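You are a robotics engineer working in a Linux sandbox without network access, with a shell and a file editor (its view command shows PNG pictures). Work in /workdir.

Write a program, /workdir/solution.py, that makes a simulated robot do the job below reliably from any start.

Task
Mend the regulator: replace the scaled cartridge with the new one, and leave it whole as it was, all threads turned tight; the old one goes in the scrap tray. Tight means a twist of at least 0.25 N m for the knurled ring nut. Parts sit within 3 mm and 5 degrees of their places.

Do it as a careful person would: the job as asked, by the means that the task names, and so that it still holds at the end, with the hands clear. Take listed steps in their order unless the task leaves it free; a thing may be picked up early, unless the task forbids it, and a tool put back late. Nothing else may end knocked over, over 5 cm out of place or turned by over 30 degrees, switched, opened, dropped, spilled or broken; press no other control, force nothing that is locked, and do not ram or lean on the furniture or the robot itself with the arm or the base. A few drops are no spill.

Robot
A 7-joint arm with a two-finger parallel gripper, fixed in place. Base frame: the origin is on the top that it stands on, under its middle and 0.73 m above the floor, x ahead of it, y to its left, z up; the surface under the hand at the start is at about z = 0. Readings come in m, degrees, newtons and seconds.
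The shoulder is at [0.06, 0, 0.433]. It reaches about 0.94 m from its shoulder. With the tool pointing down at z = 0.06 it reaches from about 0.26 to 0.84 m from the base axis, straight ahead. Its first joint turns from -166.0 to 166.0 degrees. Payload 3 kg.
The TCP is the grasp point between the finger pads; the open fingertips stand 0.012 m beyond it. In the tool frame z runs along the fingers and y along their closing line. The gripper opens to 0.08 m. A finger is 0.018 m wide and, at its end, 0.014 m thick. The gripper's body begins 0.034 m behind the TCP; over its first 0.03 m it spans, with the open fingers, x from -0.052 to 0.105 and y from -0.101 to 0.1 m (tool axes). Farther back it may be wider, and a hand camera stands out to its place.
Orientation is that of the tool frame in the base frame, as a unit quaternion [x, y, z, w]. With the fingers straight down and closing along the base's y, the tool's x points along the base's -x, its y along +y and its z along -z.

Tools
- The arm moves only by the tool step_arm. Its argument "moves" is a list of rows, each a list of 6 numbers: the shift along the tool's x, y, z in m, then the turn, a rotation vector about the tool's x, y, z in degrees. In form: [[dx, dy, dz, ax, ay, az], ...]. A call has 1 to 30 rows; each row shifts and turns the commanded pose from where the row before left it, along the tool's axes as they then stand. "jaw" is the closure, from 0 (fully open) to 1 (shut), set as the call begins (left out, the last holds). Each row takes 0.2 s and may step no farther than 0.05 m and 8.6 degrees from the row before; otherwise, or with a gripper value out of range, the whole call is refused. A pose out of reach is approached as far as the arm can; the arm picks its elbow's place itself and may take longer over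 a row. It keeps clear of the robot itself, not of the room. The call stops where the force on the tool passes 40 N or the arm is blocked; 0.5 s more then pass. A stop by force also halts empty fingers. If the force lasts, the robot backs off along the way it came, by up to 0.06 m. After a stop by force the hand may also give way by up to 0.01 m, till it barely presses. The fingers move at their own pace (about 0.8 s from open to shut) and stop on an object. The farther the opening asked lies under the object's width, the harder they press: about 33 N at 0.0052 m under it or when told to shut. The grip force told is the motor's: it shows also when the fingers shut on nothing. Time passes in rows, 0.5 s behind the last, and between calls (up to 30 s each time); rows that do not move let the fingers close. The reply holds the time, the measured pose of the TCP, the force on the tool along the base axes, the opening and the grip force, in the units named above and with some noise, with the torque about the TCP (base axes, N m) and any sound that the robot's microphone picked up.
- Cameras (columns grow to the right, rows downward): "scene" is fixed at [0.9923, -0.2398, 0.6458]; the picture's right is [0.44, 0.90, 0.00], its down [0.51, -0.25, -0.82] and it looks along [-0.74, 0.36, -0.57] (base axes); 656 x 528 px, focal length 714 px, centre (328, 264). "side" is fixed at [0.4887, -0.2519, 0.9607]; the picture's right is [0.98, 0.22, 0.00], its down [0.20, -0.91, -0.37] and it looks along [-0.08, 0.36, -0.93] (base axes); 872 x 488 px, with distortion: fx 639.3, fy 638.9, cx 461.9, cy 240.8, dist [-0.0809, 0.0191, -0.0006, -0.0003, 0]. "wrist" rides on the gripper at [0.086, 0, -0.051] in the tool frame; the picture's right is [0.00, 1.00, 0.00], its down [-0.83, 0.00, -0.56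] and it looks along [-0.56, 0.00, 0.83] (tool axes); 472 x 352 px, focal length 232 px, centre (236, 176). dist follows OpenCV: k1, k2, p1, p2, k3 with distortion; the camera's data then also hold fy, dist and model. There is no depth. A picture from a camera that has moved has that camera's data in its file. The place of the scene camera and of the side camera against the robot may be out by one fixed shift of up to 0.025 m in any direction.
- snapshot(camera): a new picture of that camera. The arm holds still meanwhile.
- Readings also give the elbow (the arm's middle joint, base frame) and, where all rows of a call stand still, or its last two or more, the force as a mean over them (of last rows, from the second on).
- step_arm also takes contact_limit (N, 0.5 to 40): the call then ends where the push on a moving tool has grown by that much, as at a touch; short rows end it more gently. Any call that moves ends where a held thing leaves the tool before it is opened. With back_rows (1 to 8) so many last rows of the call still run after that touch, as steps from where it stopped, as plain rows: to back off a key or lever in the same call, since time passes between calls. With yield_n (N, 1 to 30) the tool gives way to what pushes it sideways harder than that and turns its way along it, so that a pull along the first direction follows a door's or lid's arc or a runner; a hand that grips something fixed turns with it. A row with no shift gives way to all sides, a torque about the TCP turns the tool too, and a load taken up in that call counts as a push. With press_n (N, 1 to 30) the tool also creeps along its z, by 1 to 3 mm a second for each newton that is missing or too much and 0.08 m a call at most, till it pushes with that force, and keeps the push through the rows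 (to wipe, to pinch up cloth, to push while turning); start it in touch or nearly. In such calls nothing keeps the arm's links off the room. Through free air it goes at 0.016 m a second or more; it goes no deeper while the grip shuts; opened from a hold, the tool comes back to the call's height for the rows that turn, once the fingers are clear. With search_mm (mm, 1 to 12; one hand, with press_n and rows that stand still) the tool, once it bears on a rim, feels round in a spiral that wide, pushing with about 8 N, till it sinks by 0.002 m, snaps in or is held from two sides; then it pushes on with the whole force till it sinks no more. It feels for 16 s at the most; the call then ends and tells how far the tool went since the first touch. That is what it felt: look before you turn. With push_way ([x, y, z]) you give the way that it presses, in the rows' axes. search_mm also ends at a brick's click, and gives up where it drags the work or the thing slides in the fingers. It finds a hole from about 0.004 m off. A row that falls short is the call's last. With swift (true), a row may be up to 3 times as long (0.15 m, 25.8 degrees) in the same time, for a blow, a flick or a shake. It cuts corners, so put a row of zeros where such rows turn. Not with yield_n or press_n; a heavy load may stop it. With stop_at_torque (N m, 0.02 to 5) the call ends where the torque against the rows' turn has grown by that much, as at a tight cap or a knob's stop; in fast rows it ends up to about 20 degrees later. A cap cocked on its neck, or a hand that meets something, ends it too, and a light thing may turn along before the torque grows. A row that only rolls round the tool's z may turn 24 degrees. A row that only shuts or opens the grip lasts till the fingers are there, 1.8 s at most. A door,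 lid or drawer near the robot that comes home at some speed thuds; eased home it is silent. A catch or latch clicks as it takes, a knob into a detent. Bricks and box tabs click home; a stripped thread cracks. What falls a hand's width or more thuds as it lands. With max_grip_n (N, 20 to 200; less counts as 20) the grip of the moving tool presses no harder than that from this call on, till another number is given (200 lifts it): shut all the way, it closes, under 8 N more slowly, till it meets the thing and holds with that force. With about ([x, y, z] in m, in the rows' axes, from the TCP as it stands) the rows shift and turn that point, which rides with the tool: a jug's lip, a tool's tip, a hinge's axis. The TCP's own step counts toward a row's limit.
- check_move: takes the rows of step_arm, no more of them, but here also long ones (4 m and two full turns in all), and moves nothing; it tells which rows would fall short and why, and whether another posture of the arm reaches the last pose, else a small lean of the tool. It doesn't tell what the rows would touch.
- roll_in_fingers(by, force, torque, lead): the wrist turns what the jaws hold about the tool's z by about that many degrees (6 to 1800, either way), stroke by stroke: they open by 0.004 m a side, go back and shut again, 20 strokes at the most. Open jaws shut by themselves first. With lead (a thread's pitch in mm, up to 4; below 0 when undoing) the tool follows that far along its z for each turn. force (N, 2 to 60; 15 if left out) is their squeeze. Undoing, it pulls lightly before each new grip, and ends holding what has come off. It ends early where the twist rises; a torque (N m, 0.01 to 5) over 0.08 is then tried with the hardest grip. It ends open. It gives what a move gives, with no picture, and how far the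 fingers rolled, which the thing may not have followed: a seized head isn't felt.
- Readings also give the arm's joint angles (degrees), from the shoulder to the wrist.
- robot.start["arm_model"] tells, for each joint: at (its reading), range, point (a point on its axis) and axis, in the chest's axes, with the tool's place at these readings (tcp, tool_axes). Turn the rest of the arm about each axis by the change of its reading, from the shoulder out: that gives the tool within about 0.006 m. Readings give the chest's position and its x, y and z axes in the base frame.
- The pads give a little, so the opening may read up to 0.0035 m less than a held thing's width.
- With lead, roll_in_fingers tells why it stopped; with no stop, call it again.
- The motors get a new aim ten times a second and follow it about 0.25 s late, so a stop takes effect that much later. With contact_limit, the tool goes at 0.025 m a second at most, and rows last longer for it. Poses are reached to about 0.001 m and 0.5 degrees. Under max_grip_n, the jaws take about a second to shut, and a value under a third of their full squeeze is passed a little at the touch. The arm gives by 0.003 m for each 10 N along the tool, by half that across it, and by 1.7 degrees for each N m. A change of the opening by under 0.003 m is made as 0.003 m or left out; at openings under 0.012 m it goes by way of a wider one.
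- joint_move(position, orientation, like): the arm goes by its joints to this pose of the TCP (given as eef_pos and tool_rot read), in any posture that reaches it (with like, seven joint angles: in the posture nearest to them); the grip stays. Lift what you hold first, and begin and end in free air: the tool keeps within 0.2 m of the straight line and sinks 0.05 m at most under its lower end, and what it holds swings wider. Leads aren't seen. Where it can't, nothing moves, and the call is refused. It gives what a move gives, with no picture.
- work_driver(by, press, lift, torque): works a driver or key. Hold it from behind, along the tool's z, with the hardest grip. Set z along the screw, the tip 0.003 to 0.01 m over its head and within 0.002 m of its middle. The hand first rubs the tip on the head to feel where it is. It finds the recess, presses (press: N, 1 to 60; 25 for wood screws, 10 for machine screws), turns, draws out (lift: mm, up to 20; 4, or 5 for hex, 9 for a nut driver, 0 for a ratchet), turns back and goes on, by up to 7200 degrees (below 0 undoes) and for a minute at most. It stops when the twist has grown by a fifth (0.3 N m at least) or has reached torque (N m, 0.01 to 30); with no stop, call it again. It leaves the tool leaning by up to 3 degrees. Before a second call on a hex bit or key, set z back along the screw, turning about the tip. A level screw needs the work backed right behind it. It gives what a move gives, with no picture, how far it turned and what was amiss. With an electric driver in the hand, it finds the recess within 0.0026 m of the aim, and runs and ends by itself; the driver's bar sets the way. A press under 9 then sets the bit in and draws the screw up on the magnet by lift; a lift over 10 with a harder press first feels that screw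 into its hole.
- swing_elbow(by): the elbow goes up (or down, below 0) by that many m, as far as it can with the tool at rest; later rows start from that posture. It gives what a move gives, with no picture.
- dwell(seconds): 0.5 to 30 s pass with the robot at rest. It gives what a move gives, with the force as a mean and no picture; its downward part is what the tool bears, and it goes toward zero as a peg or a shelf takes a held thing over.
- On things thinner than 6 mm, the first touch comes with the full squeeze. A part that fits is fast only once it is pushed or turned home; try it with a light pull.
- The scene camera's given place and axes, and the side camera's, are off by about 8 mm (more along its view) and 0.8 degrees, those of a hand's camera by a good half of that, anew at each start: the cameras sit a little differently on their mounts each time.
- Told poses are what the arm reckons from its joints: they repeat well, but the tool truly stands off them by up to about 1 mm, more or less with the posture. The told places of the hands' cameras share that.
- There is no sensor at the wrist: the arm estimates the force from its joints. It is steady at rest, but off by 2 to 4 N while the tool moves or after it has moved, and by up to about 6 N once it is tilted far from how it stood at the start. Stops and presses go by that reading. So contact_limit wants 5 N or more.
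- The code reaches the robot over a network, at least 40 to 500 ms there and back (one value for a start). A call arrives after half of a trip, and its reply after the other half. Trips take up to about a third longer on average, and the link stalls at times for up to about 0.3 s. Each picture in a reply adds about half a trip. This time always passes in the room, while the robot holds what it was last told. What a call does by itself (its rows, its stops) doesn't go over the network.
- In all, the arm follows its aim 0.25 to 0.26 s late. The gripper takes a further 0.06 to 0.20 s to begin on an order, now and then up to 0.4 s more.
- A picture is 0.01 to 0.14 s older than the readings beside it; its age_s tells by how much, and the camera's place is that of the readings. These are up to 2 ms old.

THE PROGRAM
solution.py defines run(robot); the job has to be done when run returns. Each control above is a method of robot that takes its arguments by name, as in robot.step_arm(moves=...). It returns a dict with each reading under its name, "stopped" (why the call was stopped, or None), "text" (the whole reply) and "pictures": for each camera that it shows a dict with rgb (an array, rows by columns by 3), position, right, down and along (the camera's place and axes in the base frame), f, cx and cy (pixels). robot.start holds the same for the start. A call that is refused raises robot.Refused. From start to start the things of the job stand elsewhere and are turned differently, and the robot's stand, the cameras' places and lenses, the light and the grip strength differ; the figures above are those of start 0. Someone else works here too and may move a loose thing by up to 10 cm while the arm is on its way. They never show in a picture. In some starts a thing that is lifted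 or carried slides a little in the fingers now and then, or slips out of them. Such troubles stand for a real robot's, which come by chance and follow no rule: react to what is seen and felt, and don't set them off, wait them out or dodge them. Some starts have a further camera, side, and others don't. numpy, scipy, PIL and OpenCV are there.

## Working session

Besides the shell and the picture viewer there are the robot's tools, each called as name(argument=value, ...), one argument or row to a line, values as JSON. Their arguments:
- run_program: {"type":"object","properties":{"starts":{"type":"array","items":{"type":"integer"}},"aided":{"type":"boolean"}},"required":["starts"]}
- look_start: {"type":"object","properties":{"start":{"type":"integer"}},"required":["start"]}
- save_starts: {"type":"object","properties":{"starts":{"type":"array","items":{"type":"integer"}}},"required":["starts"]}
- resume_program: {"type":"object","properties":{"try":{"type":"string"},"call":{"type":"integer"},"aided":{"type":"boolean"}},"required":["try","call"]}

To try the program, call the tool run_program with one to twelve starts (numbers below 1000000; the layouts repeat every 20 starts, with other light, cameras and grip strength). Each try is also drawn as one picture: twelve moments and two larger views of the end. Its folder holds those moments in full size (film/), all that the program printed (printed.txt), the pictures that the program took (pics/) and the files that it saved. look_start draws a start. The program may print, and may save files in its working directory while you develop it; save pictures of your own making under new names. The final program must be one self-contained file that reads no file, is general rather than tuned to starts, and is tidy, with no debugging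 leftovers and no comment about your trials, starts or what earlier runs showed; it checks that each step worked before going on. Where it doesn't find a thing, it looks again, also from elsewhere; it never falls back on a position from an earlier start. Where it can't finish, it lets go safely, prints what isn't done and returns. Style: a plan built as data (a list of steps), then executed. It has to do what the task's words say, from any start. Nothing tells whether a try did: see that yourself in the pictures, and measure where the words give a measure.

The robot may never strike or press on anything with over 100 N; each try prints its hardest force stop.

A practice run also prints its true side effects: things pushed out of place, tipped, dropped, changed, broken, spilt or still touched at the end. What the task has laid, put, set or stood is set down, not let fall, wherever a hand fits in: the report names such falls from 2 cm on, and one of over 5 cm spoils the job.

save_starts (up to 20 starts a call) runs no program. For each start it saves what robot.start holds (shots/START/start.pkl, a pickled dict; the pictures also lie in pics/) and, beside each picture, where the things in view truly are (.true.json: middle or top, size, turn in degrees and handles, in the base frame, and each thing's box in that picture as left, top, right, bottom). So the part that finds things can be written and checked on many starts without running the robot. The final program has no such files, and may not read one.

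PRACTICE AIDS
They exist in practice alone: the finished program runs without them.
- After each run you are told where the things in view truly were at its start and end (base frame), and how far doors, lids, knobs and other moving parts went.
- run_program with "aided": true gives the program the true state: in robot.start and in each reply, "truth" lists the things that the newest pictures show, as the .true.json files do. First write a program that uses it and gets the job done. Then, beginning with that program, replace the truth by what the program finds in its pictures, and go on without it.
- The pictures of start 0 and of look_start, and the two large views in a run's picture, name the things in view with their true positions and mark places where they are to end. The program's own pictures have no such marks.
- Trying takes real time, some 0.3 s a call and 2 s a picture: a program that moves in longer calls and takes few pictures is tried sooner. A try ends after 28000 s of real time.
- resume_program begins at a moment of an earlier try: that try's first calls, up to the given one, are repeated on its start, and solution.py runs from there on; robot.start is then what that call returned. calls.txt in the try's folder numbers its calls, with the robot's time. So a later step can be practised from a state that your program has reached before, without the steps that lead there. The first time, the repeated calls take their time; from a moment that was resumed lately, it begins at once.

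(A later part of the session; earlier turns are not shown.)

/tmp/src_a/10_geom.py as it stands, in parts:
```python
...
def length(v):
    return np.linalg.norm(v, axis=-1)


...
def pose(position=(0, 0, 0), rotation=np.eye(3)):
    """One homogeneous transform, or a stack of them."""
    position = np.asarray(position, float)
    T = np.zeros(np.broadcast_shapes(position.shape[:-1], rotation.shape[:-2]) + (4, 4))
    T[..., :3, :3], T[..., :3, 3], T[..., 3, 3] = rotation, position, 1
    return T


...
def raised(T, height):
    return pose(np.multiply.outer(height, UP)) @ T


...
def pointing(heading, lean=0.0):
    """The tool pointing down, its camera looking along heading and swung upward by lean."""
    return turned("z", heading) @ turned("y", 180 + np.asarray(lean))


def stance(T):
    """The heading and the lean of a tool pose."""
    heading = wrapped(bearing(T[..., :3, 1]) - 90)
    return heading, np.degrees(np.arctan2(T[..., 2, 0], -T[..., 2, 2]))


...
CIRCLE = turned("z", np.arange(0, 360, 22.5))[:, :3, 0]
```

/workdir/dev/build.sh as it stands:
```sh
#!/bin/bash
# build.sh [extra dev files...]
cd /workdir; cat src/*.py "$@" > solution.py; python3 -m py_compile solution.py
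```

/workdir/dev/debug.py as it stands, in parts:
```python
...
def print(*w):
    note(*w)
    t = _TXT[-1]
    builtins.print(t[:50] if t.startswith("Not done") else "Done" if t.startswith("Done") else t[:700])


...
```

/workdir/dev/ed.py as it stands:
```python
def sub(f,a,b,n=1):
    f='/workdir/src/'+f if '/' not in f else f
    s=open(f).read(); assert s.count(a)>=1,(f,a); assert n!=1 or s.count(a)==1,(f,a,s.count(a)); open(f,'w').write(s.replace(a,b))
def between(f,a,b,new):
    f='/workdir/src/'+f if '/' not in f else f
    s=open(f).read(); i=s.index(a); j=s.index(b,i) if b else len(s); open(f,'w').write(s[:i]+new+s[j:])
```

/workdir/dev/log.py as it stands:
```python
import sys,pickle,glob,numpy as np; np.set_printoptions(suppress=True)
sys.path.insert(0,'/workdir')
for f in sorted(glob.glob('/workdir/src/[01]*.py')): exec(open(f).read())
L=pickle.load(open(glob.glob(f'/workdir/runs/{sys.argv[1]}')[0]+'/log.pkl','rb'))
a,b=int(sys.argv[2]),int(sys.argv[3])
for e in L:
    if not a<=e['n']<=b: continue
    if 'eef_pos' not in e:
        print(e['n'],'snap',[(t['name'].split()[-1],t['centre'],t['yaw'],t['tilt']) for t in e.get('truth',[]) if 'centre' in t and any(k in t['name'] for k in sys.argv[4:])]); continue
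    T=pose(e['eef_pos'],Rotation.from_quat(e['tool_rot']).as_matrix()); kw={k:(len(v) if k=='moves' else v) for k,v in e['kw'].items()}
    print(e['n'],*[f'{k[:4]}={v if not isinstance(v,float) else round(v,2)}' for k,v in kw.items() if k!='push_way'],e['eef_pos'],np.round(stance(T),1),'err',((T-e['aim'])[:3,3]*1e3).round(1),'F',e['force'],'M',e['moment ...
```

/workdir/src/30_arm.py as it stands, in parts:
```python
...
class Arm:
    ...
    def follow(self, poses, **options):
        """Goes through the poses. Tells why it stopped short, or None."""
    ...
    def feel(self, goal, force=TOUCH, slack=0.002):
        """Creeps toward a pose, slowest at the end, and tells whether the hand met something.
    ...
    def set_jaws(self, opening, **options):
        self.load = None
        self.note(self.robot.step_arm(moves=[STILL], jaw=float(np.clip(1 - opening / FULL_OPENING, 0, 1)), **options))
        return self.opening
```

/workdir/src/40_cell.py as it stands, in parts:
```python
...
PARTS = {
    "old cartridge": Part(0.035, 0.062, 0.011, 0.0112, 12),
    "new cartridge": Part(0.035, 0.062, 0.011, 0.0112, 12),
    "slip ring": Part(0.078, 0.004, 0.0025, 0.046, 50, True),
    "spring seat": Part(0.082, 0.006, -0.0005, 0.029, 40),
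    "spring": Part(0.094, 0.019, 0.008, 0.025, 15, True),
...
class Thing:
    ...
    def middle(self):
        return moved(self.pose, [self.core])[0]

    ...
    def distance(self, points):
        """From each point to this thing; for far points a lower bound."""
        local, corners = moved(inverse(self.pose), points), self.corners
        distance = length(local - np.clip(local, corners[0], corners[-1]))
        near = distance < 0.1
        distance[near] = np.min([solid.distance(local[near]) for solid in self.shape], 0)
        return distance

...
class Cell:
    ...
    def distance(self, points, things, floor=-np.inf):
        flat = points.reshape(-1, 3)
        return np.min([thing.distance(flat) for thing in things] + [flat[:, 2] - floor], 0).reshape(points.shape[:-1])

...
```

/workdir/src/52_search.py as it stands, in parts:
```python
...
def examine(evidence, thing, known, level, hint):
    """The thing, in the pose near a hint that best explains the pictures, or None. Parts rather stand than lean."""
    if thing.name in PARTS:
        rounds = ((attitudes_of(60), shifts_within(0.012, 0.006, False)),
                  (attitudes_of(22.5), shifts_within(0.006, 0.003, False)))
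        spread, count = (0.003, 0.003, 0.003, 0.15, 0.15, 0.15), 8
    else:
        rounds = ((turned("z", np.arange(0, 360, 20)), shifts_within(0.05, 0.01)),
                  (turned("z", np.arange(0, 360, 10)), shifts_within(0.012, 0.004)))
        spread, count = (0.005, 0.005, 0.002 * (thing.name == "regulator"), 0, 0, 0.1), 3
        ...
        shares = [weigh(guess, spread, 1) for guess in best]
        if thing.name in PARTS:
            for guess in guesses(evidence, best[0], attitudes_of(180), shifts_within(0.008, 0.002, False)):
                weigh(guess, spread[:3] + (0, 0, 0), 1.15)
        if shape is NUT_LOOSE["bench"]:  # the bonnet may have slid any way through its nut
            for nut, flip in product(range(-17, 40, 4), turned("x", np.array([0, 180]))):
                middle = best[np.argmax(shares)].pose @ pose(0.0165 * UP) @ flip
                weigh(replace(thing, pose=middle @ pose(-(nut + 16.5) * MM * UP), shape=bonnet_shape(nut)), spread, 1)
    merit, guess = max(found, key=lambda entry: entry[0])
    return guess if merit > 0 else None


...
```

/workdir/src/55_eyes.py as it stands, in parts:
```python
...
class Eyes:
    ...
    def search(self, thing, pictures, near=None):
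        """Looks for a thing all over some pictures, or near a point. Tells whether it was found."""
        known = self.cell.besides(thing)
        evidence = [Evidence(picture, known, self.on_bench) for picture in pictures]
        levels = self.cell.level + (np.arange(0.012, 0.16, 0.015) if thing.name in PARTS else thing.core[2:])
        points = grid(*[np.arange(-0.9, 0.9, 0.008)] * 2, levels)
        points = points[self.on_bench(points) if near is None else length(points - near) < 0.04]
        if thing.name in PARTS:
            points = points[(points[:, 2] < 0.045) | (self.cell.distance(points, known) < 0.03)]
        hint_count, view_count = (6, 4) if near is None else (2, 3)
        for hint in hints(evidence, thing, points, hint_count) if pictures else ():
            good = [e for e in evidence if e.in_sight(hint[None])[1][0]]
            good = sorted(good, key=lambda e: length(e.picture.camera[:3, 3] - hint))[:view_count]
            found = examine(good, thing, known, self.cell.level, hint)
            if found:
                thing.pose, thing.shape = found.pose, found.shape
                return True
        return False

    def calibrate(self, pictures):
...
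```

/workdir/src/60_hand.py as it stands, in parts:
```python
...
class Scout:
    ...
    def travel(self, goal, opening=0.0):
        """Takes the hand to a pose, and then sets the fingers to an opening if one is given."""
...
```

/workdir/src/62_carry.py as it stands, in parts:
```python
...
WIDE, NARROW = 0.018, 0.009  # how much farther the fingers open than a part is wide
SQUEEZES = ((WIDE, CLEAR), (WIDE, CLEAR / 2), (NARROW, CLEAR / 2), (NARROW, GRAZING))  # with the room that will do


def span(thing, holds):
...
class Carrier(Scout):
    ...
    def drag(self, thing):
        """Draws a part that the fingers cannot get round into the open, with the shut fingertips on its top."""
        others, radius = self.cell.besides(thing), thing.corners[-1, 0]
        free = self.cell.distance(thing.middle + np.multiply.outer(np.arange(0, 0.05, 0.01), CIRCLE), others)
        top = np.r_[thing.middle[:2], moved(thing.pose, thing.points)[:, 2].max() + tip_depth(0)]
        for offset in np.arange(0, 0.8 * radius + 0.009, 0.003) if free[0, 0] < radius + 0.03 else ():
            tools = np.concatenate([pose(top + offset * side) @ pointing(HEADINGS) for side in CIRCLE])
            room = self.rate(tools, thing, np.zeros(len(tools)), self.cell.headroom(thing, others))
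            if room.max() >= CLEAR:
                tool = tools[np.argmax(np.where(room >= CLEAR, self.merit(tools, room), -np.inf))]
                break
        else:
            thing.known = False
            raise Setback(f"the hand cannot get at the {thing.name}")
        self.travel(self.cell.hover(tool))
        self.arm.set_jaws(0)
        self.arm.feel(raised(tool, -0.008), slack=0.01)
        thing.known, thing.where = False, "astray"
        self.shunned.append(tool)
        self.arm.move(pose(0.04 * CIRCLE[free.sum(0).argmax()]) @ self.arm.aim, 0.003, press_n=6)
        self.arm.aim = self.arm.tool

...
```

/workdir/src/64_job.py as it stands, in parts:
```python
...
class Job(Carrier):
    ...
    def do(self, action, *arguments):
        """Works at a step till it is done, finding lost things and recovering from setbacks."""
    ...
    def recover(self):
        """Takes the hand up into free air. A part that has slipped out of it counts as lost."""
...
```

View /workdir/v/a.jpg

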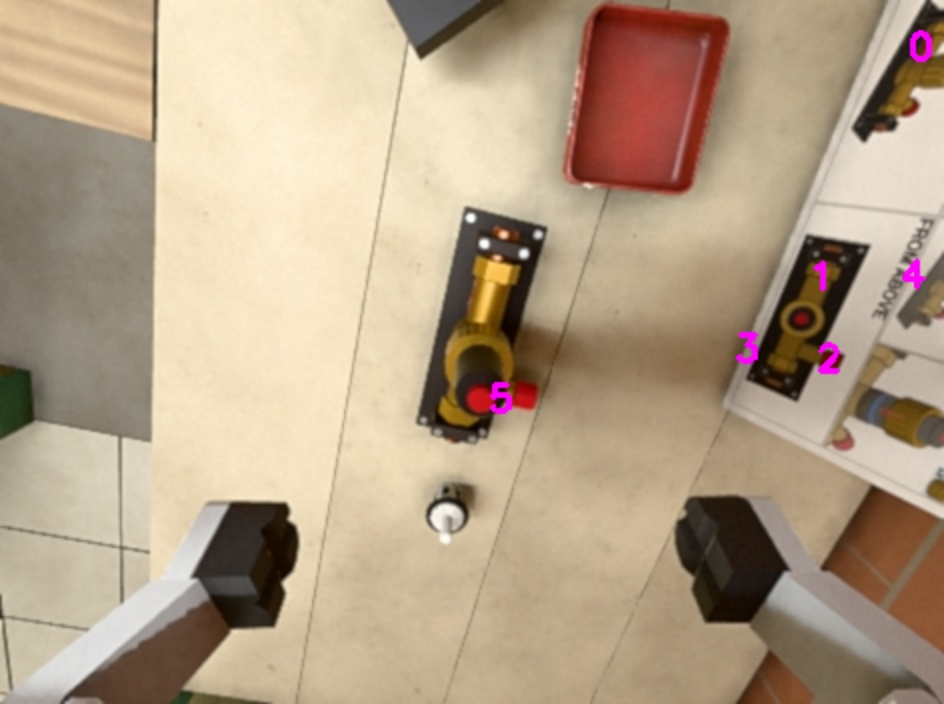

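```bash
cd /workdir && export OMP_NUM_THREADS=1 && cat > /tmp/e.py <<'EOF'
exec(open('/workdir/dev/ed.py').read())
sub('src/55_eyes.py','''        hint_count, view_count = (6, 4) if near is None else (2, 3)
''','''        (hint_count, view_count), found = (6, 4) if near is None else (2, 3), [(0, thing)]
''')
sub('src/55_eyes.py','''            found = examine(good, thing, known, self.cell.level, hint)
            if found:
                thing.pose, thing.shape = found.pose, found.shape
                return True
        return False
''','''            found.append(examine(good, thing, known, self.cell.level, hint))
            if found[-1][0] > 0 and thing.name in PARTS:  # a part is checked again from close by
                break
        merit, best = max(found, key=lambda entry: entry[0])
        thing.pose, thing.shape = best.pose, best.shape
        return merit > 0
''')
sub('src/52_search.py','''    merit, guess = max(found, key=lambda entry: entry[0])
    return guess if merit > 0 else None
''','''    return max(found, key=lambda entry: entry[0])
''')
sub('src/52_search.py','''"""The thing, in the pose near a hint that best explains the pictures, or None. Parts rather stand than lean."""''',
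'''"""The best likeness of a thing near a hint, and the thing in that pose. Parts rather stand than lean."""''')
EOF
python3 /tmp/e.py; python3 dev/log.py '062_start245' 381 440 | grep -v "JM\|snap\|posi" | cut -c1-190
```

```text
383 move=1 jaw=1.0 [0.132, 0.3066, 0.115] [-120.    -0.3] err [ 0.1  0.6 -0.1] F [0.7, -0.6, 1.5] M -0.21 0.0 
384 move=15 cont=8 [0.1321, 0.3064, 0.0528] [-120.    -0.2] err [0.2 0.4 0.7] F [1.3, 0.8, 2.1] M -0.2 0.0 
385 move=14 pres=6 [0.0948, 0.3214, 0.0373] [-120.    -0.3] err [ -0.1   0.1 -14.8] F [1.2, -0.3, 0.6] M -0.23 0.0 
386 move=18 cont=16 [0.0949, 0.3214, 0.1172] [-120.    -0.2] err [ 0.1  0.  -0.1] F [-0.8, -0.2, -0.6] M -0.16 0.0 
388 move=1 jaw=0.0 [0.149, 0.3109, 0.2391] [36.7 30. ] err [0.1 0.2 0. ] F [1.2, 0.2, 0.3] M -0.36 0.0797 
399 move=1 jaw=1.0 [0.1307, 0.3044, 0.1132] [-105.1   -0.1] err [-0.1  0.5 -0.2] F [0.6, 0.2, 0.9] M -0.15 0.0 
400 move=15 cont=8 [0.1316, 0.3041, 0.0505] [-105.1   -0.1] err [0.8 0.2 0.1] F [0.0, 0.5, 1.3] M -0.25 0.0 
401 move=14 pres=6 [0.1025, 0.3324, 0.0309] [-105.1   -0.1] err [ -0.    0.3 -19.5] F [1.0, -1.2, 1.2] M -0.1 0.0 
402 move=21 cont=16 [0.1028, 0.3319, 0.1211] [-105.1   -0.1] err [ 0.3 -0.5  0.2] F [0.8, -0.1, -0.5] M -0.15 0.0 
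404 move=1 jaw=0.0 [0.1448, 0.3006, 0.2372] [36.6 30.2] err [ 0.4  0.3 -0. ] F [0.7, 1.4, -0.4] M -0.43 0.08 
415 move=1 jaw=1.0 [0.1314, 0.3039, 0.1122] [-135.1   -0.2] err [ 0.5  0.1 -0.5] F [1.3, 1.2, 0.1] M -0.24 0.0 
416 move=15 cont=8 [0.131, 0.304, 0.0494] [-135.1   -0.2] err [ 0.1  0.2 -0.3] F [0.6, 0.2, 1.6] M -0.27 0.0 
417 move=14 pres=6 [0.1027, 0.3326, 0.0364] [-135.1   -0.2] err [  0.1   0.5 -13.3] F [0.3, -0.2, 0.8] M -0.16 0.0 
418 move=21 cont=16 [0.103, 0.3312, 0.1267] [-135.1   -0.2] err [ 0.3 -1.4  0.3] F [-0.3, -0.1, -1.0] M -0.2 0.0 
420 move=1 jaw=0.0 [0.1447, 0.3003, 0.2365] [36.7 30.2] err [ 0.3  0.1 -0. ] F [1.6, 0.9, 1.0] M -0.37 0.0797 
431 move=1 jaw=1.0 [0.1306, 0.3043, 0.1128] [-89.8  -0. ] err [-0.2  0.3  0. ] F [1.8, 1.3, 0.7] M -0.1 0.0 
432 move=15 cont=8 [0.1306, 0.3048, 0.0516] [-89.7  -0. ] err [-0.2  0.8  1.8] F [-0.9, 1.9, 6.6] M -0.29 0.0 
433 move=14 pres=6 [0.0941, 0.3192, 0.0322] [-89.8  -0. ] err [  0.3  -0.1 -17.6] F [2.1, 0.2, 0.9] M -0.2 0.0 
434 move=21 cont=16 [0.0946, 0.3191, 0.1216] [-89.8  -0. ] err [ 0.5 -0.1 -0.6] F [-0.8, 0.0, -0.9] M -0.26 0.0 
436 move=1 jaw=0.0 [0.1447, 0.3, 0.2364] [36.7 30. ] err [ 0.3 -0.4 -0.3] F [1.3, 1.2, -0.4] M -0.32 0.08 
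```

```bash
cd /workdir && export OMP_NUM_THREADS=1 && cat > /tmp/e.py <<'EOF'
exec(open('/workdir/dev/ed.py').read())
f='src/62_carry.py'
sub(f,'''        self.arm.feel(raised(tool, -0.008), slack=0.01)
''','''        self.arm.feel(raised(tool, thing.middle[2] + 0.008 - top[2]), slack=np.inf)
''')
EOF
python3 /tmp/e.py; python3 dev/mkres.py 062_start245 347 && dev/build.sh dev/debug.py dev/res.py; python3 dev/log.py '062_start245' 343 349 | cut -c1-60
```

```text
343 move=1 [0.0482, 0.4107, 0.1636] [164.9  15.2] err [-0.3 
344 posi=[0.16481220882061048, 0.28958717115710764, 0.165999
345 move=1 jaw=0.76 [0.1649, 0.289, 0.1657] [164.8  15.2] er
346 move=4 [0.165, 0.289, 0.1657] [164.8  15.2] err [ 0.2 -0
347 move=1 jaw=0.51 [0.165, 0.289, 0.1657] [164.8  15.2] err
348 move=30 cont=16 [0.165, 0.2893, 0.3157] [164.9  14.9] er
349 move=22 cont=16 [0.165, 0.2892, 0.4159] [164.9  14.7] er
```

resume_program(
  try="062_start245",
  call=347,
  aided=true,
)

```text
start 245: the program ran to its end; ended at 1256 s after 134 calls; force stops 0; side effects: none; picture: runs/063_start245/film.png
truly, at the start (base frame, m): new cartridge middle [0.346, 0.082, 0.039], turned 27.0 degrees; regulator bonnet middle [0.205, 0.25, 0.124], turned -90.0 degrees; knurled ring nut middle [0.205, 0.25, 0.08], turned -90.0 degrees; scrap top [0.265, 0.519, 0.004], turned -65.0 degrees; scrap tray middle [0.265, 0.519, 0.015], turned -65.0 degrees; regulator leaflet middle [0.509, 0.41, 0.133], turned -91.0 degrees
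truly, at the end (base frame, m): 
    13 found astray new cartridge [0.82 1.28 1.  ] [133, 290, 16] tilt 77 off (2.0, 1)
    30 found bench spring seat [0.86 2.15 1.  ] [48, 386, 4] tilt 0 BAD (3.7, 180)
      35 locate True spring seat [0.64 1.9  1.  ] [47, 386, 4] tilt 0 BAD (3.8, 180)
      50 locate True spring seat [0.6  1.91 1.  ] [144, 449, 4] tilt 0 BAD (4.0, 180)
   50 ('new cartridge', 'regulator') the hand cannot get at the new cartridge
    86 found astray new cartridge [0.78 0.99 1.  ] [133, 291, 16] tilt 77 off (2.2, 1)
   86 ('new cartridge', 'regulator') the hand cannot get at the new cartridge
   POSTURE 93 [ 72.  -2.  16. 152.  -7.  60.  -8.] [ 88.  -2.   0. 152.  -8.  60.  -8.]
Stopped ('move', 'new cartridge', 'regulator') the new cartridge is nowhere to be seen
   twists searches 0
```

```bash
cd /workdir && export OMP_NUM_THREADS=1 && cat > /tmp/e.py <<'EOF'
exec(open('/workdir/dev/ed.py').read())
f='src/62_carry.py'
sub(f,'''        free = self.cell.distance(thing.middle + np.multiply.outer(np.arange(0, 0.05, 0.01), CIRCLE), others)
''','''        paths = thing.middle + np.multiply.outer(np.arange(0, 0.05, 0.01), CIRCLE)
        way = CIRCLE[np.sum(self.cell.distance(paths, others) - 0.3 * np.abs(length(paths) - HANDY), 0).argmax()]
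''')
sub(f,"0.003) if free[0, 0] < radius + 0.03 else ():","0.003):")
sub(f,"pose(0.04 * CIRCLE[free.sum(0).argmax()])","pose(0.04 * way)")
sub(f,'''with the room that will do
''','''with the room that will do
HANDY = 0.5  # the distance from the base at which the arm works best
''')
EOF
python3 /tmp/e.py; grep -n "new cartridge" runs/061_start225/log.txt | cut -c1-140 | sed -n 4,12p
```

```text
57:    183 grip new cartridge [45. 15.] 0.029  -> regulator [0.205 0.25  0.036] tilt 0 cpu 1.3
58:      187 locate True new cartridge [0.92 1.65 1.  ] [346, 81, 1] tilt 0 off (0.5, 0)
59:      193 slide 0.0 new cartridge
60:      196 slide 0.0 new cartridge
61:    199 down new cartridge regulator [0.  0.2 0.1] 
62:      202 locate True new cartridge [0.87 1.15 0.97] [204, 249, 36] tilt 0 off (0.9, 0)
63:move new cartridge regulator call 202 t 394 cpu 4 [46, 4, 13, 165, 6, 25, 8]
106:Done: the new cartridge is fitted, the ring nut is tight and the old cartridge is in the scrap tray.
```

```bash
cd /workdir && export OMP_NUM_THREADS=1 && cat > /tmp/body.py <<'EOF'
    t = job.cell["new cartridge"]
    job.arm.load = job.arm.opening
    job.travel(pose((0.145, 0.295, 0.145)) @ pointing(*stance(job.arm.aim)))
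    job.arm.set_jaws(job.arm.opening + 0.008)
    job.arm.follow([job.arm.aim] * 4)
    job.recover()
    try:
        job.do("move", "new cartridge", "regulator")
    except Trouble as trouble:
        print("Stopped", trouble)
        return
    print("Done")
EOF
python3 dev/mkres.py 061_start225 193 /tmp/body.py && dev/build.sh dev/debug.py dev/res.py
```

```text
(no output)
```

resume_program(
  try="061_start225",
  call=193,
  aided=true,
)

```text
start 225: the program ran to its end; ended at 469 s after 41 calls; force stops 0; side effects: none; picture: runs/064_start225/film.png
truly, at the start (base frame, m): new cartridge middle [0.346, 0.082, 0.039], turned 27.0 degrees; regulator bonnet middle [0.205, 0.25, 0.124], turned -90.0 degrees; knurled ring nut middle [0.205, 0.25, 0.08], turned -90.0 degrees; scrap top [0.265, 0.519, 0.004], turned -65.0 degrees
truly, at the end (base frame, m): new cartridge middle [0.205, 0.25, 0.074], turned -63.0 degrees; slip ring middle [0.125, 0.511, 0.005], turned -90.0 degrees; spring seat middle [0.005, 0.41, 0.009], turned -90.0 degrees; steel spring middle [0.105, 0.411, 0.02], turned -90.0 degrees; spring button middle [0.325, 0.371, 0.009], turned -90.0 degrees; regulator bonnet middle [0.326, 0.27, 0.037], turned -90.0 degrees; knurled ring nut middle [0.325, 0.27, 0.017], turned 0.0 degrees; scaled cartridge middle [0.265, 0.521, 0.043], turned -90.0 degrees; scrap top [0.265, 0.519, 0.004], turned -65.0 degrees; scrap tray middle [0.265, 0.519, 0.015], turned -65.0 degrees; regulator leaflet middle [0.509, 0.41, 0.133], turned -91.0 degrees
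   POSTURE 2 [ 43.   0.  29. 164.  13.  30.  16.] [ 73.   0.   0. 163.  14.  30.  15.]
    24 found bench new cartridge [0.84 0.99 1.  ] [144, 295, 1] tilt 0 off (0.6, 0)
Done
   twists searches 0
```

```bash
cd /workdir && export OMP_NUM_THREADS=1 && sed -i 's/job.travel(pose((0.145, 0.295, 0.145)) @ pointing(\*stance(job.arm.aim)))/job.travel(pose((0.105, 0.30, 0.13)) @ pointing(20, 45))/' /tmp/body.py && python3 dev/mkres.py 061_start225 193 /tmp/body.py && dev/build.sh dev/debug.py dev/res.py
```

```text
(no output)
```

resume_program(
  try="061_start225",
  call=193,
  aided=true,
)

```text
start 225: the program ran to its end; ended at 1003 s after 181 calls; force stops 1, the hardest at 40 N; side effects: none; picture: runs/065_start225/film.png
truly, at the start (base frame, m): new cartridge middle [0.346, 0.082, 0.039], turned 27.0 degrees; regulator bonnet middle [0.205, 0.25, 0.124], turned -90.0 degrees; knurled ring nut middle [0.205, 0.25, 0.08], turned -90.0 degrees; scrap top [0.265, 0.519, 0.004], turned -65.0 degrees
truly, at the end (base frame, m): new cartridge middle [0.12, 0.271, 0.023], turned 92.0 degrees; slip ring middle [0.125, 0.511, 0.005], turned -90.0 degrees; spring seat middle [0.005, 0.41, 0.009], turned -90.0 degrees; steel spring middle [0.385, 0.13, 0.02], turned -90.0 degrees; spring button middle [0.325, 0.371, 0.009], turned -90.0 degrees; regulator bonnet middle [0.326, 0.27, 0.037], turned -90.0 degrees; knurled ring nut middle [0.325, 0.27, 0.017], turned 0.0 degrees; scaled cartridge middle [0.265, 0.521, 0.043], turned -90.0 degrees; scrap top [0.265, 0.519, 0.004], turned -65.0 degrees; scrap tray middle [0.265, 0.519, 0.015], turned -65.0 degrees; regulator leaflet middle [0.509, 0.41, 0.133], turned -91.0 degrees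; burner jacket middle [-0.175, 0.557, 0.047], turned 0.0 degrees
    17 found astray new cartridge [0.87 1.31 1.  ] [82, 275, 15] tilt 78 off (0.3, 0)
   STOP 39 stopped in row 2: the force on the tool passed its limit at 40 N (the  [0.1247, 0.3075, 0.0407] 0.0
    49 found astray new cartridge [0.83 1.3  1.  ] [84, 265, 15] tilt 78 off (1.0, 0)
   49 ('new cartridge', 'regulator') the hand cannot get at the new cartridge
    61 found astray new cartridge [0.86 1.31 1.  ] [84, 264, 15] tilt 78 off (0.9, 0)
   61 ('new cartridge', 'regulator') the hand cannot get at the new cartridge
    73 found astray new cartridge [0.87 1.31 1.  ] [84, 264, 15] tilt 78 off (1.1, 0)
   73 ('new cartridge', 'regulator') the hand cannot get at the new cartridge
    85 found astray new cartridge [0.85 1.27 1.  ] [84, 265, 15] tilt 78 off (1.0, 0)
   85 ('new cartridge', 'regulator') the hand cannot get at the new cartridge
    97 found astray new cartridge [0.84 1.31 1.  ] [84, 264, 15] tilt 78 off (1.1, 0)
   97 ('new cartridge', 'regulator') the hand cannot get at the new cartridge
    109 found astray new cartridge [0.85 1.32 1.  ] [84, 264, 15] tilt 78 off (1.0, 0)
   109 ('new cartridge', 'regulator') the hand cannot get at the new cartridge
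    121 found astray new cartridge [0.82 1.32 1.  ] [84, 264, 15] tilt 77 off (0.9, 1)
   121 ('new cartridge', 'regulator') the hand cannot get at the new cartridge
    133 found astray new cartridge [0.84 1.28 1.  ] [84, 264, 15] tilt 78 off (1.0, 0)
   133 ('new cartridge', 'regulator') the hand cannot get at the new cartridge
    145 found astray new cartridge [0.86 1.31 1.  ] [84, 264, 15] tilt 78 off (1.0, 0)
   145 ('new cartridge', 'regulator') the hand cannot get at the new cartridge
    157 found astray new cartridge [0.83 1.3  1.  ] [84, 265, 15] tilt 78 off (1.0, 0)
   157 ('new cartridge', 'regulator') the hand cannot get at the new cartridge
    169 found astray new cartridge [0.87 1.32 1.  ] [84, 265, 15] tilt 78 off (0.8, 0)
   169 ('new cartridge', 'regulator') the hand cannot get at the new cartridge
    181 found astray new cartridge [0.85 1.27 1.  ] [84, 265, 15] tilt 78 off (0.7, 0)
   181 ('new cartridge', 'regulator') the hand cannot get at the new cartridge
Stopped the hand cannot get at the new cartridge
   twists searches 0
```

```bash
cd /workdir && python3 dev/log.py '065_start225' 34 41 | sed -E 's/posi=.*like=\[[^]]*\]/JM/; s/orie=\[[^]]*\]//' | cut -c1-330
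```

```text
34 move=6 [0.3845, 0.1301, 0.1056] [179.8   0.2] err [-0.2  0.1 -0.4] F [-1.0, -1.1, -0.8] M 0.11 0.043 
35 snap []
36 JM  [0.1251, 0.3059, 0.1128] [-135.2    0.2] err [-259.6  175.9    6.8] F [0.3, 0.9, -1.0] M 0.02 0.043 
37 move=1 jaw=1.0 [0.1252, 0.3059, 0.1127] [-135.2    0.2] err [ 0.2 -0.4 -0.2] F [0.4, 0.8, -1.2] M 0.02 0.0 
38 move=19 cont=8 [0.1252, 0.3061, 0.0401] [-135.2    0.2] err [ 0.2 -0.2  9.4] F [-0.5, 1.2, -0.2] M 0.0 0.0 stopped in row 17: the force on the tool changed b
39 move=14 pres=6 [0.1247, 0.3075, 0.0407] [-135.1    0.3] err [ 28.  -27.1   0.6] F [-1.7, 0.2, -0.1] M -0.06 0.0 stopped in row 2: the force on the tool passed its
40 move=18 cont=16 [0.124, 0.3074, 0.12] [-135.2    0.3] err [-0.7 -0.1 -0.7] F [-0.8, 1.0, 0.6] M 0.04 0.0 
41 JM  [0.1351, 0.3068, 0.2446] [37.8 29.9] err [ 10.4  -0.7 123.9] F [-1.8, 0.8, -0.6] M 0.18 0.0 
```

```bash
cd /workdir && cp -r src bak/src_066 && dev/build.sh dev/debug.py
```

```text
(no output)
```

run_program(
  starts=[236,237,238,239,240,241,255,256,257,265,268,247],
  aided=true,
)

```text
start 236: the program ran to its end; ended at 711 s after 345 calls; force stops 0; side effects: none; picture: runs/066_start236/film.png
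truly, at the start (base frame, m): new cartridge middle [0.314, 0.28, 0.039], turned 85.0 degrees; regulator bonnet middle [0.205, 0.25, 0.124], turned -90.0 degrees; knurled ring nut middle [0.205, 0.25, 0.08], turned -90.0 degrees; scrap top [0.226, 0.515, 0.004], turned -108.0 degrees; regulator leaflet middle [0.54, 0.547, 0.133], turned -80.0 degrees; scrap tray middle [0.226, 0.515, 0.015], turned -108.0 degrees
truly, at the end (base frame, m): new cartridge middle [0.205, 0.25, 0.074], turned -5.0 degrees; regulator bonnet middle [0.205, 0.25, 0.124], turned -90.0 degrees; knurled ring nut middle [0.205, 0.25, 0.08], turned 13.0 degrees; scaled cartridge middle [0.227, 0.516, 0.043], turned -89.0 degrees; scrap top [0.226, 0.515, 0.004], turned -108.0 degrees; regulator leaflet middle [0.54, 0.547, 0.133], turned -80.0 degrees; scrap tray middle [0.226, 0.515, 0.015], turned -108.0 degrees
Done
   twists 0.12@-1 0.36@-22 0.81@-43 0.63@-64 searches 0

start 237: the program ran to its end; ended at 669 s after 359 calls; force stops 0; side effects: none; picture: runs/066_start237/film.png
truly, at the start (base frame, m): new cartridge middle [0.324, 0.063, 0.039], turned 117.0 degrees; regulator bonnet middle [0.205, 0.25, 0.124], turned -90.0 degrees; knurled ring nut middle [0.205, 0.25, 0.08], turned -90.0 degrees; scrap top [0.215, 0.478, 0.004], turned -109.0 degrees; scrap tray middle [0.215, 0.478, 0.015], turned -109.0 degrees; regulator leaflet middle [0.506, 0.463, 0.133], turned -90.0 degrees
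truly, at the end (base frame, m): new cartridge middle [0.205, 0.25, 0.074], turned 117.0 degrees; regulator bonnet middle [0.205, 0.25, 0.124], turned -90.0 degrees; knurled ring nut middle [0.205, 0.25, 0.08], turned -18.0 degrees; scaled cartridge middle [0.216, 0.48, 0.043], turned -90.0 degrees; scrap top [0.215, 0.478, 0.004], turned -109.0 degrees; scrap tray middle [0.215, 0.478, 0.015], turned -109.0 degrees; regulator leaflet middle [0.506, 0.463, 0.133], turned -90.0 degrees
Done
   twists 0.18@-1 0.90@-22 0.83@-43 searches 0

start 238: the program ran to its end; ended at 791 s after 373 calls; force stops 0; side effects: none; picture: runs/066_start238/film.png
truly, at the start (base frame, m): new cartridge middle [0.178, 0.663, 0.039], turned -140.0 degrees; regulator bonnet middle [0.208, 0.499, 0.124], turned 45.0 degrees; knurled ring nut middle [0.208, 0.499, 0.08], turned 45.0 degrees; scrap top [-0.008, 0.493, 0.004], turned 28.0 degrees; scrap tray middle [-0.008, 0.493, 0.015], turned 28.0 degrees
truly, at the end (base frame, m): new cartridge middle [0.209, 0.499, 0.074], turned -95.0 degrees; regulator bonnet middle [0.209, 0.498, 0.124], turned 44.0 degrees; knurled ring nut middle [0.208, 0.499, 0.08], turned 149.0 degrees; scaled cartridge middle [-0.006, 0.496, 0.043], turned 45.0 degrees; scrap top [-0.008, 0.493, 0.004], turned 28.0 degrees; scrap tray middle [-0.008, 0.493, 0.015], turned 28.0 degrees
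   234 ('spring', 'regulator') the fingers did not get round the spring
    253 found bench spring [0.8  2.22 1.  ] [403, 395, 1] tilt 0 off (1.2, 0)
Done
   twists 0.14@-1 0.92@-22 0.67@-43 searches 0

start 239: the program ran to its end; ended at 899 s after 378 calls; force stops 0; side effects: none; picture: runs/066_start239/film.png
truly, at the start (base frame, m): new cartridge middle [0.294, 0.419, 0.039], turned 100.0 degrees; regulator bonnet middle [0.155, 0.4, 0.124], turned -90.0 degrees; knurled ring nut middle [0.155, 0.4, 0.08], turned -90.0 degrees; scrap top [0.271, 0.654, 0.004], turned -115.0 degrees; regulator leaflet middle [0.511, 0.606, 0.133], turned -94.0 degrees
truly, at the end (base frame, m): new cartridge middle [0.155, 0.4, 0.074], turned 10.0 degrees; regulator bonnet middle [0.155, 0.4, 0.124], turned 152.0 degrees; knurled ring nut middle [0.155, 0.4, 0.08], turned -106.0 degrees; scaled cartridge middle [0.271, 0.655, 0.043], turned -90.0 degrees; scrap top [0.271, 0.654, 0.004], turned -115.0 degrees; regulator leaflet middle [0.511, 0.606, 0.133], turned -94.0 degrees
   32 ('unscrew',) the hand did not get through: there is no clear way
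      90 slide 2.0 bonnet
    116 found bench bonnet [0.89 1.25 1.  ] [-56, 427, 0] tilt 0 off (0.1, 0)
    123 found bench tray [0.65 2.56 1.  ] [271, 654, 0] tilt 0
    128 found bench leaflet [0.7  0.99 0.67] [428, 510, 1] tilt 0
Done
   twists 0.23@-1 0.89@-22 0.94@-43 searches 0

start 240: the program ran to its end; ended at 1001 s after 417 calls; force stops 0; side effects: none; picture: runs/066_start240/film.png
truly, at the start (base frame, m): new cartridge middle [0.608, 0.185, 0.039], turned -19.0 degrees; regulator bonnet middle [0.5, 0.055, 0.124], turned 0.0 degrees; knurled ring nut middle [0.5, 0.055, 0.08], turned 0.0 degrees; scrap top [0.237, 0.132, 0.004], turned 16.0 degrees; regulator leaflet middle [0.255, 0.358, 0.133], turned 2.0 degrees; scrap tray middle [0.237, 0.132, 0.015], turned 16.0 degrees
truly, at the end (base frame, m): new cartridge middle [0.499, 0.055, 0.074], turned -19.0 degrees; regulator bonnet middle [0.5, 0.055, 0.124], turned 0.0 degrees; knurled ring nut middle [0.5, 0.055, 0.08], turned 94.0 degrees; scaled cartridge middle [0.238, 0.132, 0.043], turned -1.0 degrees; scrap top [0.237, 0.132, 0.004], turned 16.0 degrees; regulator leaflet middle [0.255, 0.358, 0.133], turned 2.0 degrees; scrap tray middle [0.237, 0.132, 0.015], turned 16.0 degrees
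   170 ('old cartridge', 'tray') the part slipped out of the fingers
    184 found regulator old cartridge [0.74 1.37 0.93] [499, 54, 35] tilt 0 off (1.4, 0)
   187 ('old cartridge', 'tray') something has been moved
   POSTURE 218 [ 23.   1.  15. 154. -12.  55. -10.] [ 38.   1.   0. 154. -12.  55. -10.]
    230 found bench spring seat [0.89 1.66 1.  ] [399, -65, 0] tilt 0 off (1.1, 0)
Done
   twists 0.17@-1 0.73@-22 0.60@-43 searches 0

start 241: the program ran to its end; ended at 719 s after 349 calls; force stops 0; side effects: none; picture: runs/066_start241/film.png
truly, at the start (base frame, m): new cartridge middle [0.278, 0.519, 0.039], turned 166.0 degrees; regulator bonnet middle [0.244, 0.393, 0.124], turned 45.0 degrees; knurled ring nut middle [0.244, 0.393, 0.08], turned 45.0 degrees; scrap top [0.043, 0.361, 0.004], turned 78.0 degrees; regulator leaflet middle [-0.053, 0.57, 0.133], turned 42.0 degrees; scrap tray middle [0.043, 0.361, 0.015], turned 78.0 degrees
truly, at the end (base frame, m): new cartridge middle [0.244, 0.393, 0.074], turned -149.0 degrees; regulator bonnet middle [0.243, 0.393, 0.124], turned 45.0 degrees; knurled ring nut middle [0.244, 0.393, 0.08], turned 151.0 degrees; scaled cartridge middle [0.043, 0.363, 0.043], turned 45.0 degrees; scrap top [0.043, 0.361, 0.004], turned 78.0 degrees; regulator leaflet middle [-0.053, 0.57, 0.133], turned 42.0 degrees; scrap tray middle [0.043, 0.361, 0.015], turned 78.0 degrees
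      274 slide 2.0 bonnet
Done
   twists 0.14@-1 0.63@-22 0.62@-43 searches 0

start 255: the program ran to its end; ended at 793 s after 334 calls; force stops 0; side effects: none; picture: runs/066_start255/film.png
truly, at the start (base frame, m): new cartridge middle [0.53, -0.283, 0.039], turned -13.0 degrees; regulator bonnet middle [0.286, -0.209, 0.124], turned -45.0 degrees; knurled ring nut middle [0.286, -0.209, 0.08], turned -45.0 degrees; scrap top [0.292, -0.011, 0.004], turned -79.0 degrees; regulator leaflet middle [0.468, 0.126, 0.133], turned -44.0 degrees
truly, at the end (base frame, m): new cartridge middle [0.286, -0.209, 0.074], turned -57.0 degrees; regulator bonnet middle [0.287, -0.209, 0.124], turned -45.0 degrees; knurled ring nut middle [0.286, -0.209, 0.08], turned 60.0 degrees; scaled cartridge middle [0.297, -0.027, 0.043], turned -45.0 degrees; scrap top [0.292, -0.011, 0.004], turned -79.0 degrees; regulator leaflet middle [0.468, 0.126, 0.133], turned -44.0 degrees
Done
   twists 0.15@-1 0.55@-22 0.67@-43 searches 0

start 256: the program ran to its end; ended at 781 s after 345 calls; force stops 0; side effects: none; picture: runs/066_start256/film.png
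truly, at the start (base frame, m): new cartridge middle [0.314, 0.28, 0.039], turned 85.0 degrees; regulator bonnet middle [0.205, 0.25, 0.124], turned -90.0 degrees; knurled ring nut middle [0.205, 0.25, 0.08], turned -90.0 degrees; scrap top [0.226, 0.515, 0.004], turned -108.0 degrees
truly, at the end (base frame, m): new cartridge middle [0.205, 0.25, 0.074], turned -5.0 degrees; regulator bonnet middle [0.206, 0.25, 0.124], turned -90.0 degrees; knurled ring nut middle [0.205, 0.25, 0.08], turned 13.0 degrees; scaled cartridge middle [0.228, 0.518, 0.043], turned -90.0 degrees; scrap top [0.226, 0.515, 0.004], turned -108.0 degrees
Done
   twists 0.14@-1 0.27@-22 0.52@-43 0.69@-64 searches 0

start 257: the program ran to its end; ended at 745 s after 386 calls; force stops 0; side effects: none; picture: runs/066_start257/film.png
truly, at the start (base frame, m): new cartridge middle [0.324, 0.063, 0.039], turned 117.0 degrees; regulator bonnet middle [0.205, 0.25, 0.124], turned -90.0 degrees; knurled ring nut middle [0.205, 0.25, 0.08], turned -90.0 degrees; scrap top [0.215, 0.478, 0.004], turned -109.0 degrees; scrap tray middle [0.215, 0.478, 0.015], turned -109.0 degrees; regulator leaflet middle [0.506, 0.463, 0.133], turned -90.0 degrees
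truly, at the end (base frame, m): new cartridge middle [0.205, 0.25, 0.073], turned 117.0 degrees; regulator bonnet middle [0.206, 0.25, 0.124], turned -90.0 degrees; knurled ring nut middle [0.205, 0.25, 0.08], turned -19.0 degrees; scaled cartridge middle [0.216, 0.479, 0.043], turned -90.0 degrees; scrap top [0.215, 0.478, 0.004], turned -109.0 degrees; scrap tray middle [0.215, 0.478, 0.015], turned -109.0 degrees; regulator leaflet middle [0.506, 0.463, 0.133], turned -90.0 degrees
   238 ('spring', 'regulator') the fingers did not get round the spring
    257 found bench spring [0.81 1.77 0.96] [321, 204, 1] tilt 0 off (1.2, 0)
Done
   twists 0.26@-1 1.01@-22 1.04@-43 searches 0

start 265: the program ran to its end; ended at 777 s after 388 calls; force stops 0; side effects: none; picture: runs/066_start265/film.png
truly, at the start (base frame, m): new cartridge middle [0.346, 0.082, 0.039], turned 27.0 degrees; regulator bonnet middle [0.205, 0.25, 0.124], turned -90.0 degrees; knurled ring nut middle [0.205, 0.25, 0.08], turned -90.0 degrees; scrap top [0.265, 0.519, 0.004], turned -65.0 degrees; regulator leaflet middle [0.509, 0.41, 0.133], turned -91.0 degrees
truly, at the end (base frame, m): new cartridge middle [0.205, 0.25, 0.073], turned 71.0 degrees; regulator bonnet middle [0.205, 0.25, 0.124], turned -90.0 degrees; knurled ring nut middle [0.205, 0.25, 0.08], turned -19.0 degrees; scaled cartridge middle [0.265, 0.522, 0.043], turned -90.0 degrees; scrap top [0.265, 0.519, 0.004], turned -65.0 degrees; regulator leaflet middle [0.509, 0.41, 0.133], turned -91.0 degrees
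   169 ('slip ring', 'bench') something has been moved
    186 found bench spring seat [0.79 1.62 1.  ] [7, 413, 0] tilt 0 off (1.4, 0)
Done
   twists 0.10@-1 1.20@-22 0.93@-43 searches 0

start 268: the program ran to its end; ended at 674 s after 346 calls; force stops 0; side effects: none; picture: runs/066_start268/film.png
truly, at the start (base frame, m): new cartridge middle [0.504, -0.335, 0.039], turned -171.0 degrees; regulator bonnet middle [0.357, -0.209, 0.124], turned -45.0 degrees; knurled ring nut middle [0.357, -0.209, 0.08], turned -45.0 degrees; scrap top [0.257, 0.01, 0.004], turned -37.0 degrees
truly, at the end (base frame, m): new cartridge middle [0.357, -0.209, 0.074], turned 147.0 degrees; regulator bonnet middle [0.357, -0.209, 0.124], turned -45.0 degrees; knurled ring nut middle [0.357, -0.209, 0.08], turned 53.0 degrees; scaled cartridge middle [0.27, -0.001, 0.043], turned -45.0 degrees; scrap top [0.257, 0.01, 0.004], turned -37.0 degrees
Done
   twists 0.21@-1 0.87@-22 0.71@-43 searches 0

start 247: the program ran to its end; ended at 673 s after 346 calls; force stops 0; side effects: none; picture: runs/066_start247/film.png
truly, at the start (base frame, m): new cartridge middle [0.568, 0.224, 0.039], turned -115.0 degrees; regulator bonnet middle [0.5, 0.055, 0.124], turned 0.0 degrees; knurled ring nut middle [0.5, 0.055, 0.08], turned 0.0 degrees; scrap top [0.331, 0.199, 0.004], turned -6.0 degrees; scrap tray middle [0.331, 0.199, 0.015], turned -6.0 degrees; regulator leaflet middle [0.212, 0.385, 0.133], turned 2.0 degrees
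truly, at the end (base frame, m): new cartridge middle [0.501, 0.055, 0.074], turned -114.0 degrees; regulator bonnet middle [0.501, 0.055, 0.124], turned 0.0 degrees; knurled ring nut middle [0.5, 0.055, 0.08], turned 94.0 degrees; scaled cartridge middle [0.346, 0.197, 0.043], turned 0.0 degrees; scrap top [0.331, 0.199, 0.004], turned -6.0 degrees; scrap tray middle [0.331, 0.199, 0.015], turned -6.0 degrees; regulator leaflet middle [0.212, 0.385, 0.133], turned 2.0 degrees
Done
   twists 0.17@-1 0.69@-22 0.64@-43 searches 0
```

```bash
cd /workdir; for r in 066_start238 066_start257 062_start244; do echo == $r; grep -n "spring\b" runs/$r/log.txt | grep -v "seat\|button" | cut -c1-140 | sed -n 1,16p; done; echo; sed -n 1,36p runs/066_start239/log.txt | cut -c1-140
```

```text
== 066_start238
28:    108 grip spring [ 0. -0.] 0.043  -> bench [0.365 0.484 0.001] tilt 0 cpu 1.8
29:      111 locate True spring [0.76 2.29 1.  ] [209, 498, 95] tilt 0 off (1.3, 0)
30:      117 slide 0.0 spring
31:      120 slide 0.0 spring
32:    122 down spring bench [-0.   0.5  0.1] 
33:      125 locate True spring [0.72 2.06 1.  ] [365, 484, 1] tilt 0 off (1.0, 0)
34:move spring bench call 125 t 311 cpu 3 [58, 38, 0, 120, 0, 23, 58]
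78:    227 grip spring [90. -0.] 0.043  -> regulator [0.21  0.498 0.095] tilt 0 cpu 1.4
79:      231 locate True spring [0.92 2.33 1.  ] [365, 485, 1] tilt 0 off (1.2, 0)
80:   234 ('spring', 'regulator') the fingers did not get round the spring
81:      242 search 2 True spring [0.88 2.31 1.  ] [404, 396, 0] tilt 4 off (1.8, 4) cpu 5
82:      253 search 5 True spring [0.8  2.22 1.  ] [403, 395, 38] tilt 180 off (1.3, 0) cpu 7
83:    253 found bench spring [0.8  2.22 1.  ] [403, 395, 1] tilt 0 off (1.2, 0)
85:    256 grip spring [-150.   -0.] 0.043  -> regulator [0.209 0.499 0.095] tilt 0 cpu 1.1
86:      259 locate True spring [0.9 2.3 1. ] [403, 395, 1] tilt 0 off (0.7, 0)
87:      265 slide 0.0 spring
== 066_start257
28:    115 grip spring [60. 15.] 0.043  -> bench [0.365 0.169 0.001] tilt 0 cpu 1.4
29:      117 locate True spring [0.8  1.   0.97] [204, 248, 95] tilt 0 off (2.0, 0)
30:      123 slide 0.0 spring
31:      126 slide 0.0 spring
32:    128 down spring bench [ 0.4 -0.2  0.3] 
33:      131 locate True spring [0.77 0.78 1.  ] [365, 170, 1] tilt 0 off (2.1, 0)
34:move spring bench call 131 t 295 cpu 3 [29, 21, 0, 153, -22, 21, -9]
78:    232 grip spring [60. 15.] 0.043  -> regulator [0.204 0.249 0.095] tilt 0 cpu 1.6
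79:      235 locate True spring [0.77 1.32 1.  ] [365, 169, 1] tilt 0 off (2.3, 0)
80:   238 ('spring', 'regulator') the fingers did not get round the spring
81:      246 search 2 True spring [0.81 1.25 1.  ] [320, 201, 37] tilt 160 BAD (6.2, 20) cpu 5
82:      257 search 5 True spring [0.81 1.77 0.96] [321, 204, 0] tilt 0 off (1.4, 0) cpu 8
83:    257 found bench spring [0.81 1.77 0.96] [321, 204, 1] tilt 0 off (1.2, 0)
85:    260 grip spring [-45.  30.] 0.043  -> regulator [0.204 0.25  0.095] tilt 0 cpu 1.2
86:      263 locate True spring [0.68 1.52 1.  ] [321, 204, 1] tilt 0 off (1.3, 0)
87:      269 slide 0.0 spring
== 062_start244
28:    109 grip spring [-90.  -0.] 0.043  -> bench [ 0.377 -0.33   0.   ] tilt 0 cpu 1.9
29:      112 locate True spring [0.84 2.28 1.  ] [391, -174, 94] tilt 0 off (1.5, 0)
30:      118 slide 0.0 spring
31:      121 slide 0.0 spring
32:    123 down spring bench [ 0.4 -0.3  0.1] 
33:      126 locate True spring [0.67 2.11 1.  ] [377, -329, 0] tilt 0 off (2.0, 0)
34:move spring bench call 126 t 269 cpu 4 [-44, 28, -1, 142, 3, 10, 41]
93:    297 grip spring [ 0. -0.] 0.043  -> regulator [ 0.392 -0.174  0.094] tilt 0 cpu 1.5
94:      300 locate True spring [0.9  2.37 1.  ] [378, -331, 0] tilt 0 off (1.6, 0)
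95:   303 ('spring', 'regulator') the fingers did not get round the spring
96:      311 search 2 True spring [0.84 2.22 1.  ] [313, -358, 39] tilt 176 off (1.5, 4) cpu 6
97:      317 search 5 True spring [0.8  2.35 1.  ] [312, -360, 0] tilt 0 off (2.2, 0) cpu 9
98:    317 found bench spring [0.8  2.35 1.  ] [312, -360, 0] tilt 0 off (1.9, 0)
100:    319 grip spring [135.  -0.] 0.043  -> regulator [ 0.392 -0.173  0.094] tilt 0 cpu 1.6
101:      322 locate True spring [0.97 2.26 1.  ] [312, -360, 0] tilt 0 off (2.0, 0)
102:      328 slide 0.0 spring

      3 search 2 True regulator [0.81 1.07 1.  ] [150, 399, 3] tilt 0 cpu 13
find_regulator call 3 t 2 cpu 13 [37, -26, 1, 140, 2, 81, 4]
      5 search 1 True leaflet [0.7  1.1  0.46] [411, 718, 3] tilt 0 cpu 4
    5 found bench leaflet [0.7  1.1  0.46] [411, 718, 3] tilt 0
      24 calibrate 0.91 regulator [0.7  1.1  0.46] [155, 400, 0] tilt 0 [-0.0026  0.0024  0.0112]
      24 search 6 False leaflet [ 0.2  -0.18  0.19] [411, 718, 3] tilt 0 cpu 2
      24 search 6 True tray [0.73 2.71 0.69] [271, 655, 0] tilt 0 cpu 18
    24 found bench tray [0.73 2.71 0.69] [271, 655, 0] tilt 0
      24 search 6 True new cartridge [0.92 1.89 1.  ] [292, 418, 1] tilt 0 off (1.9, 0) cpu 13
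      32 search 9 True new cartridge [0.85 1.47 1.  ] [292, 418, 1] tilt 0 off (1.7, 0) cpu 10
    32 found bench new cartridge [0.85 1.47 1.  ] [292, 418, 0] tilt 0 off (1.8, 0)
survey call 32 t 100 cpu 55 [51, 20, 3, 141, 41, 21, -120]
   32 ('unscrew',) the hand did not get through: there is no clear way
unscrew call 79 t 239 cpu 3 [117, 27, -15, 153, -112, 53, 2]
    79 grip bonnet [45. -0.] 0.055  -> bench [0.035 0.4   0.   ] tilt 0 cpu 1.2
      84 locate True bonnet [0.94 1.3  1.  ] [155, 400, 87] tilt 0 off (0.4, 0)
      90 slide 2.0 bonnet
      95 slide 0.0 bonnet
    97 down bonnet bench [-0.1  0.5  0.2] 
      100 locate False bonnet [0.15 0.71 1.  ] [35, 400, 0] tilt 0 BAD (55.7, 1)
   TEXT 105 heard: thud
      106 search 2 False bonnet [ 0.2  -1.09  1.  ] [35, 400, 0] tilt 0 BAD (94.8, 0) cpu 121
      110 search 2 True bonnet [0.94 1.05 1.  ] [-57, 427, -1] tilt 0 off (1.3, 0) cpu 13
      116 search 5 True bonnet [0.89 1.25 1.  ] [-56, 427, 1] tilt 0 off (0.3, 0) cpu 39
    116 found bench bonnet [0.89 1.25 1.  ] [-56, 427, 0] tilt 0 off (0.1, 0)
      123 search 2 True tray [0.65 2.56 1.  ] [271, 654, 0] tilt 0 cpu 10
    123 found bench tray [0.65 2.56 1.  ] [271, 654, 0] tilt 0
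      128 search 2 True leaflet [0.7  0.99 0.67] [428, 510, 1] tilt 0 cpu 7
    128 found bench leaflet [0.7  0.99 0.67] [428, 510, 1] tilt 0
move bonnet bench call 128 t 422 cpu 197 [56, 30, 3, 94, -2, 57, -30]
    128 grip spring button [-150.   -0.] 0.044  -> bench [0.035 0.481 0.   ] tilt 0 cpu 1.4
      131 locate True spring button [0.95 1.02 1.  ] [155, 400, 128] tilt 0 off (0.7, 0)
      137 slide 0.0 spring button
      140 slide 0.0 spring button
    142 down spring button bench [-0.4  0.1  0.2] 
      145 locate True spring button [0.99 1.18 1.  ] [35, 480, 0] tilt 0 off (1.0, 0)
```

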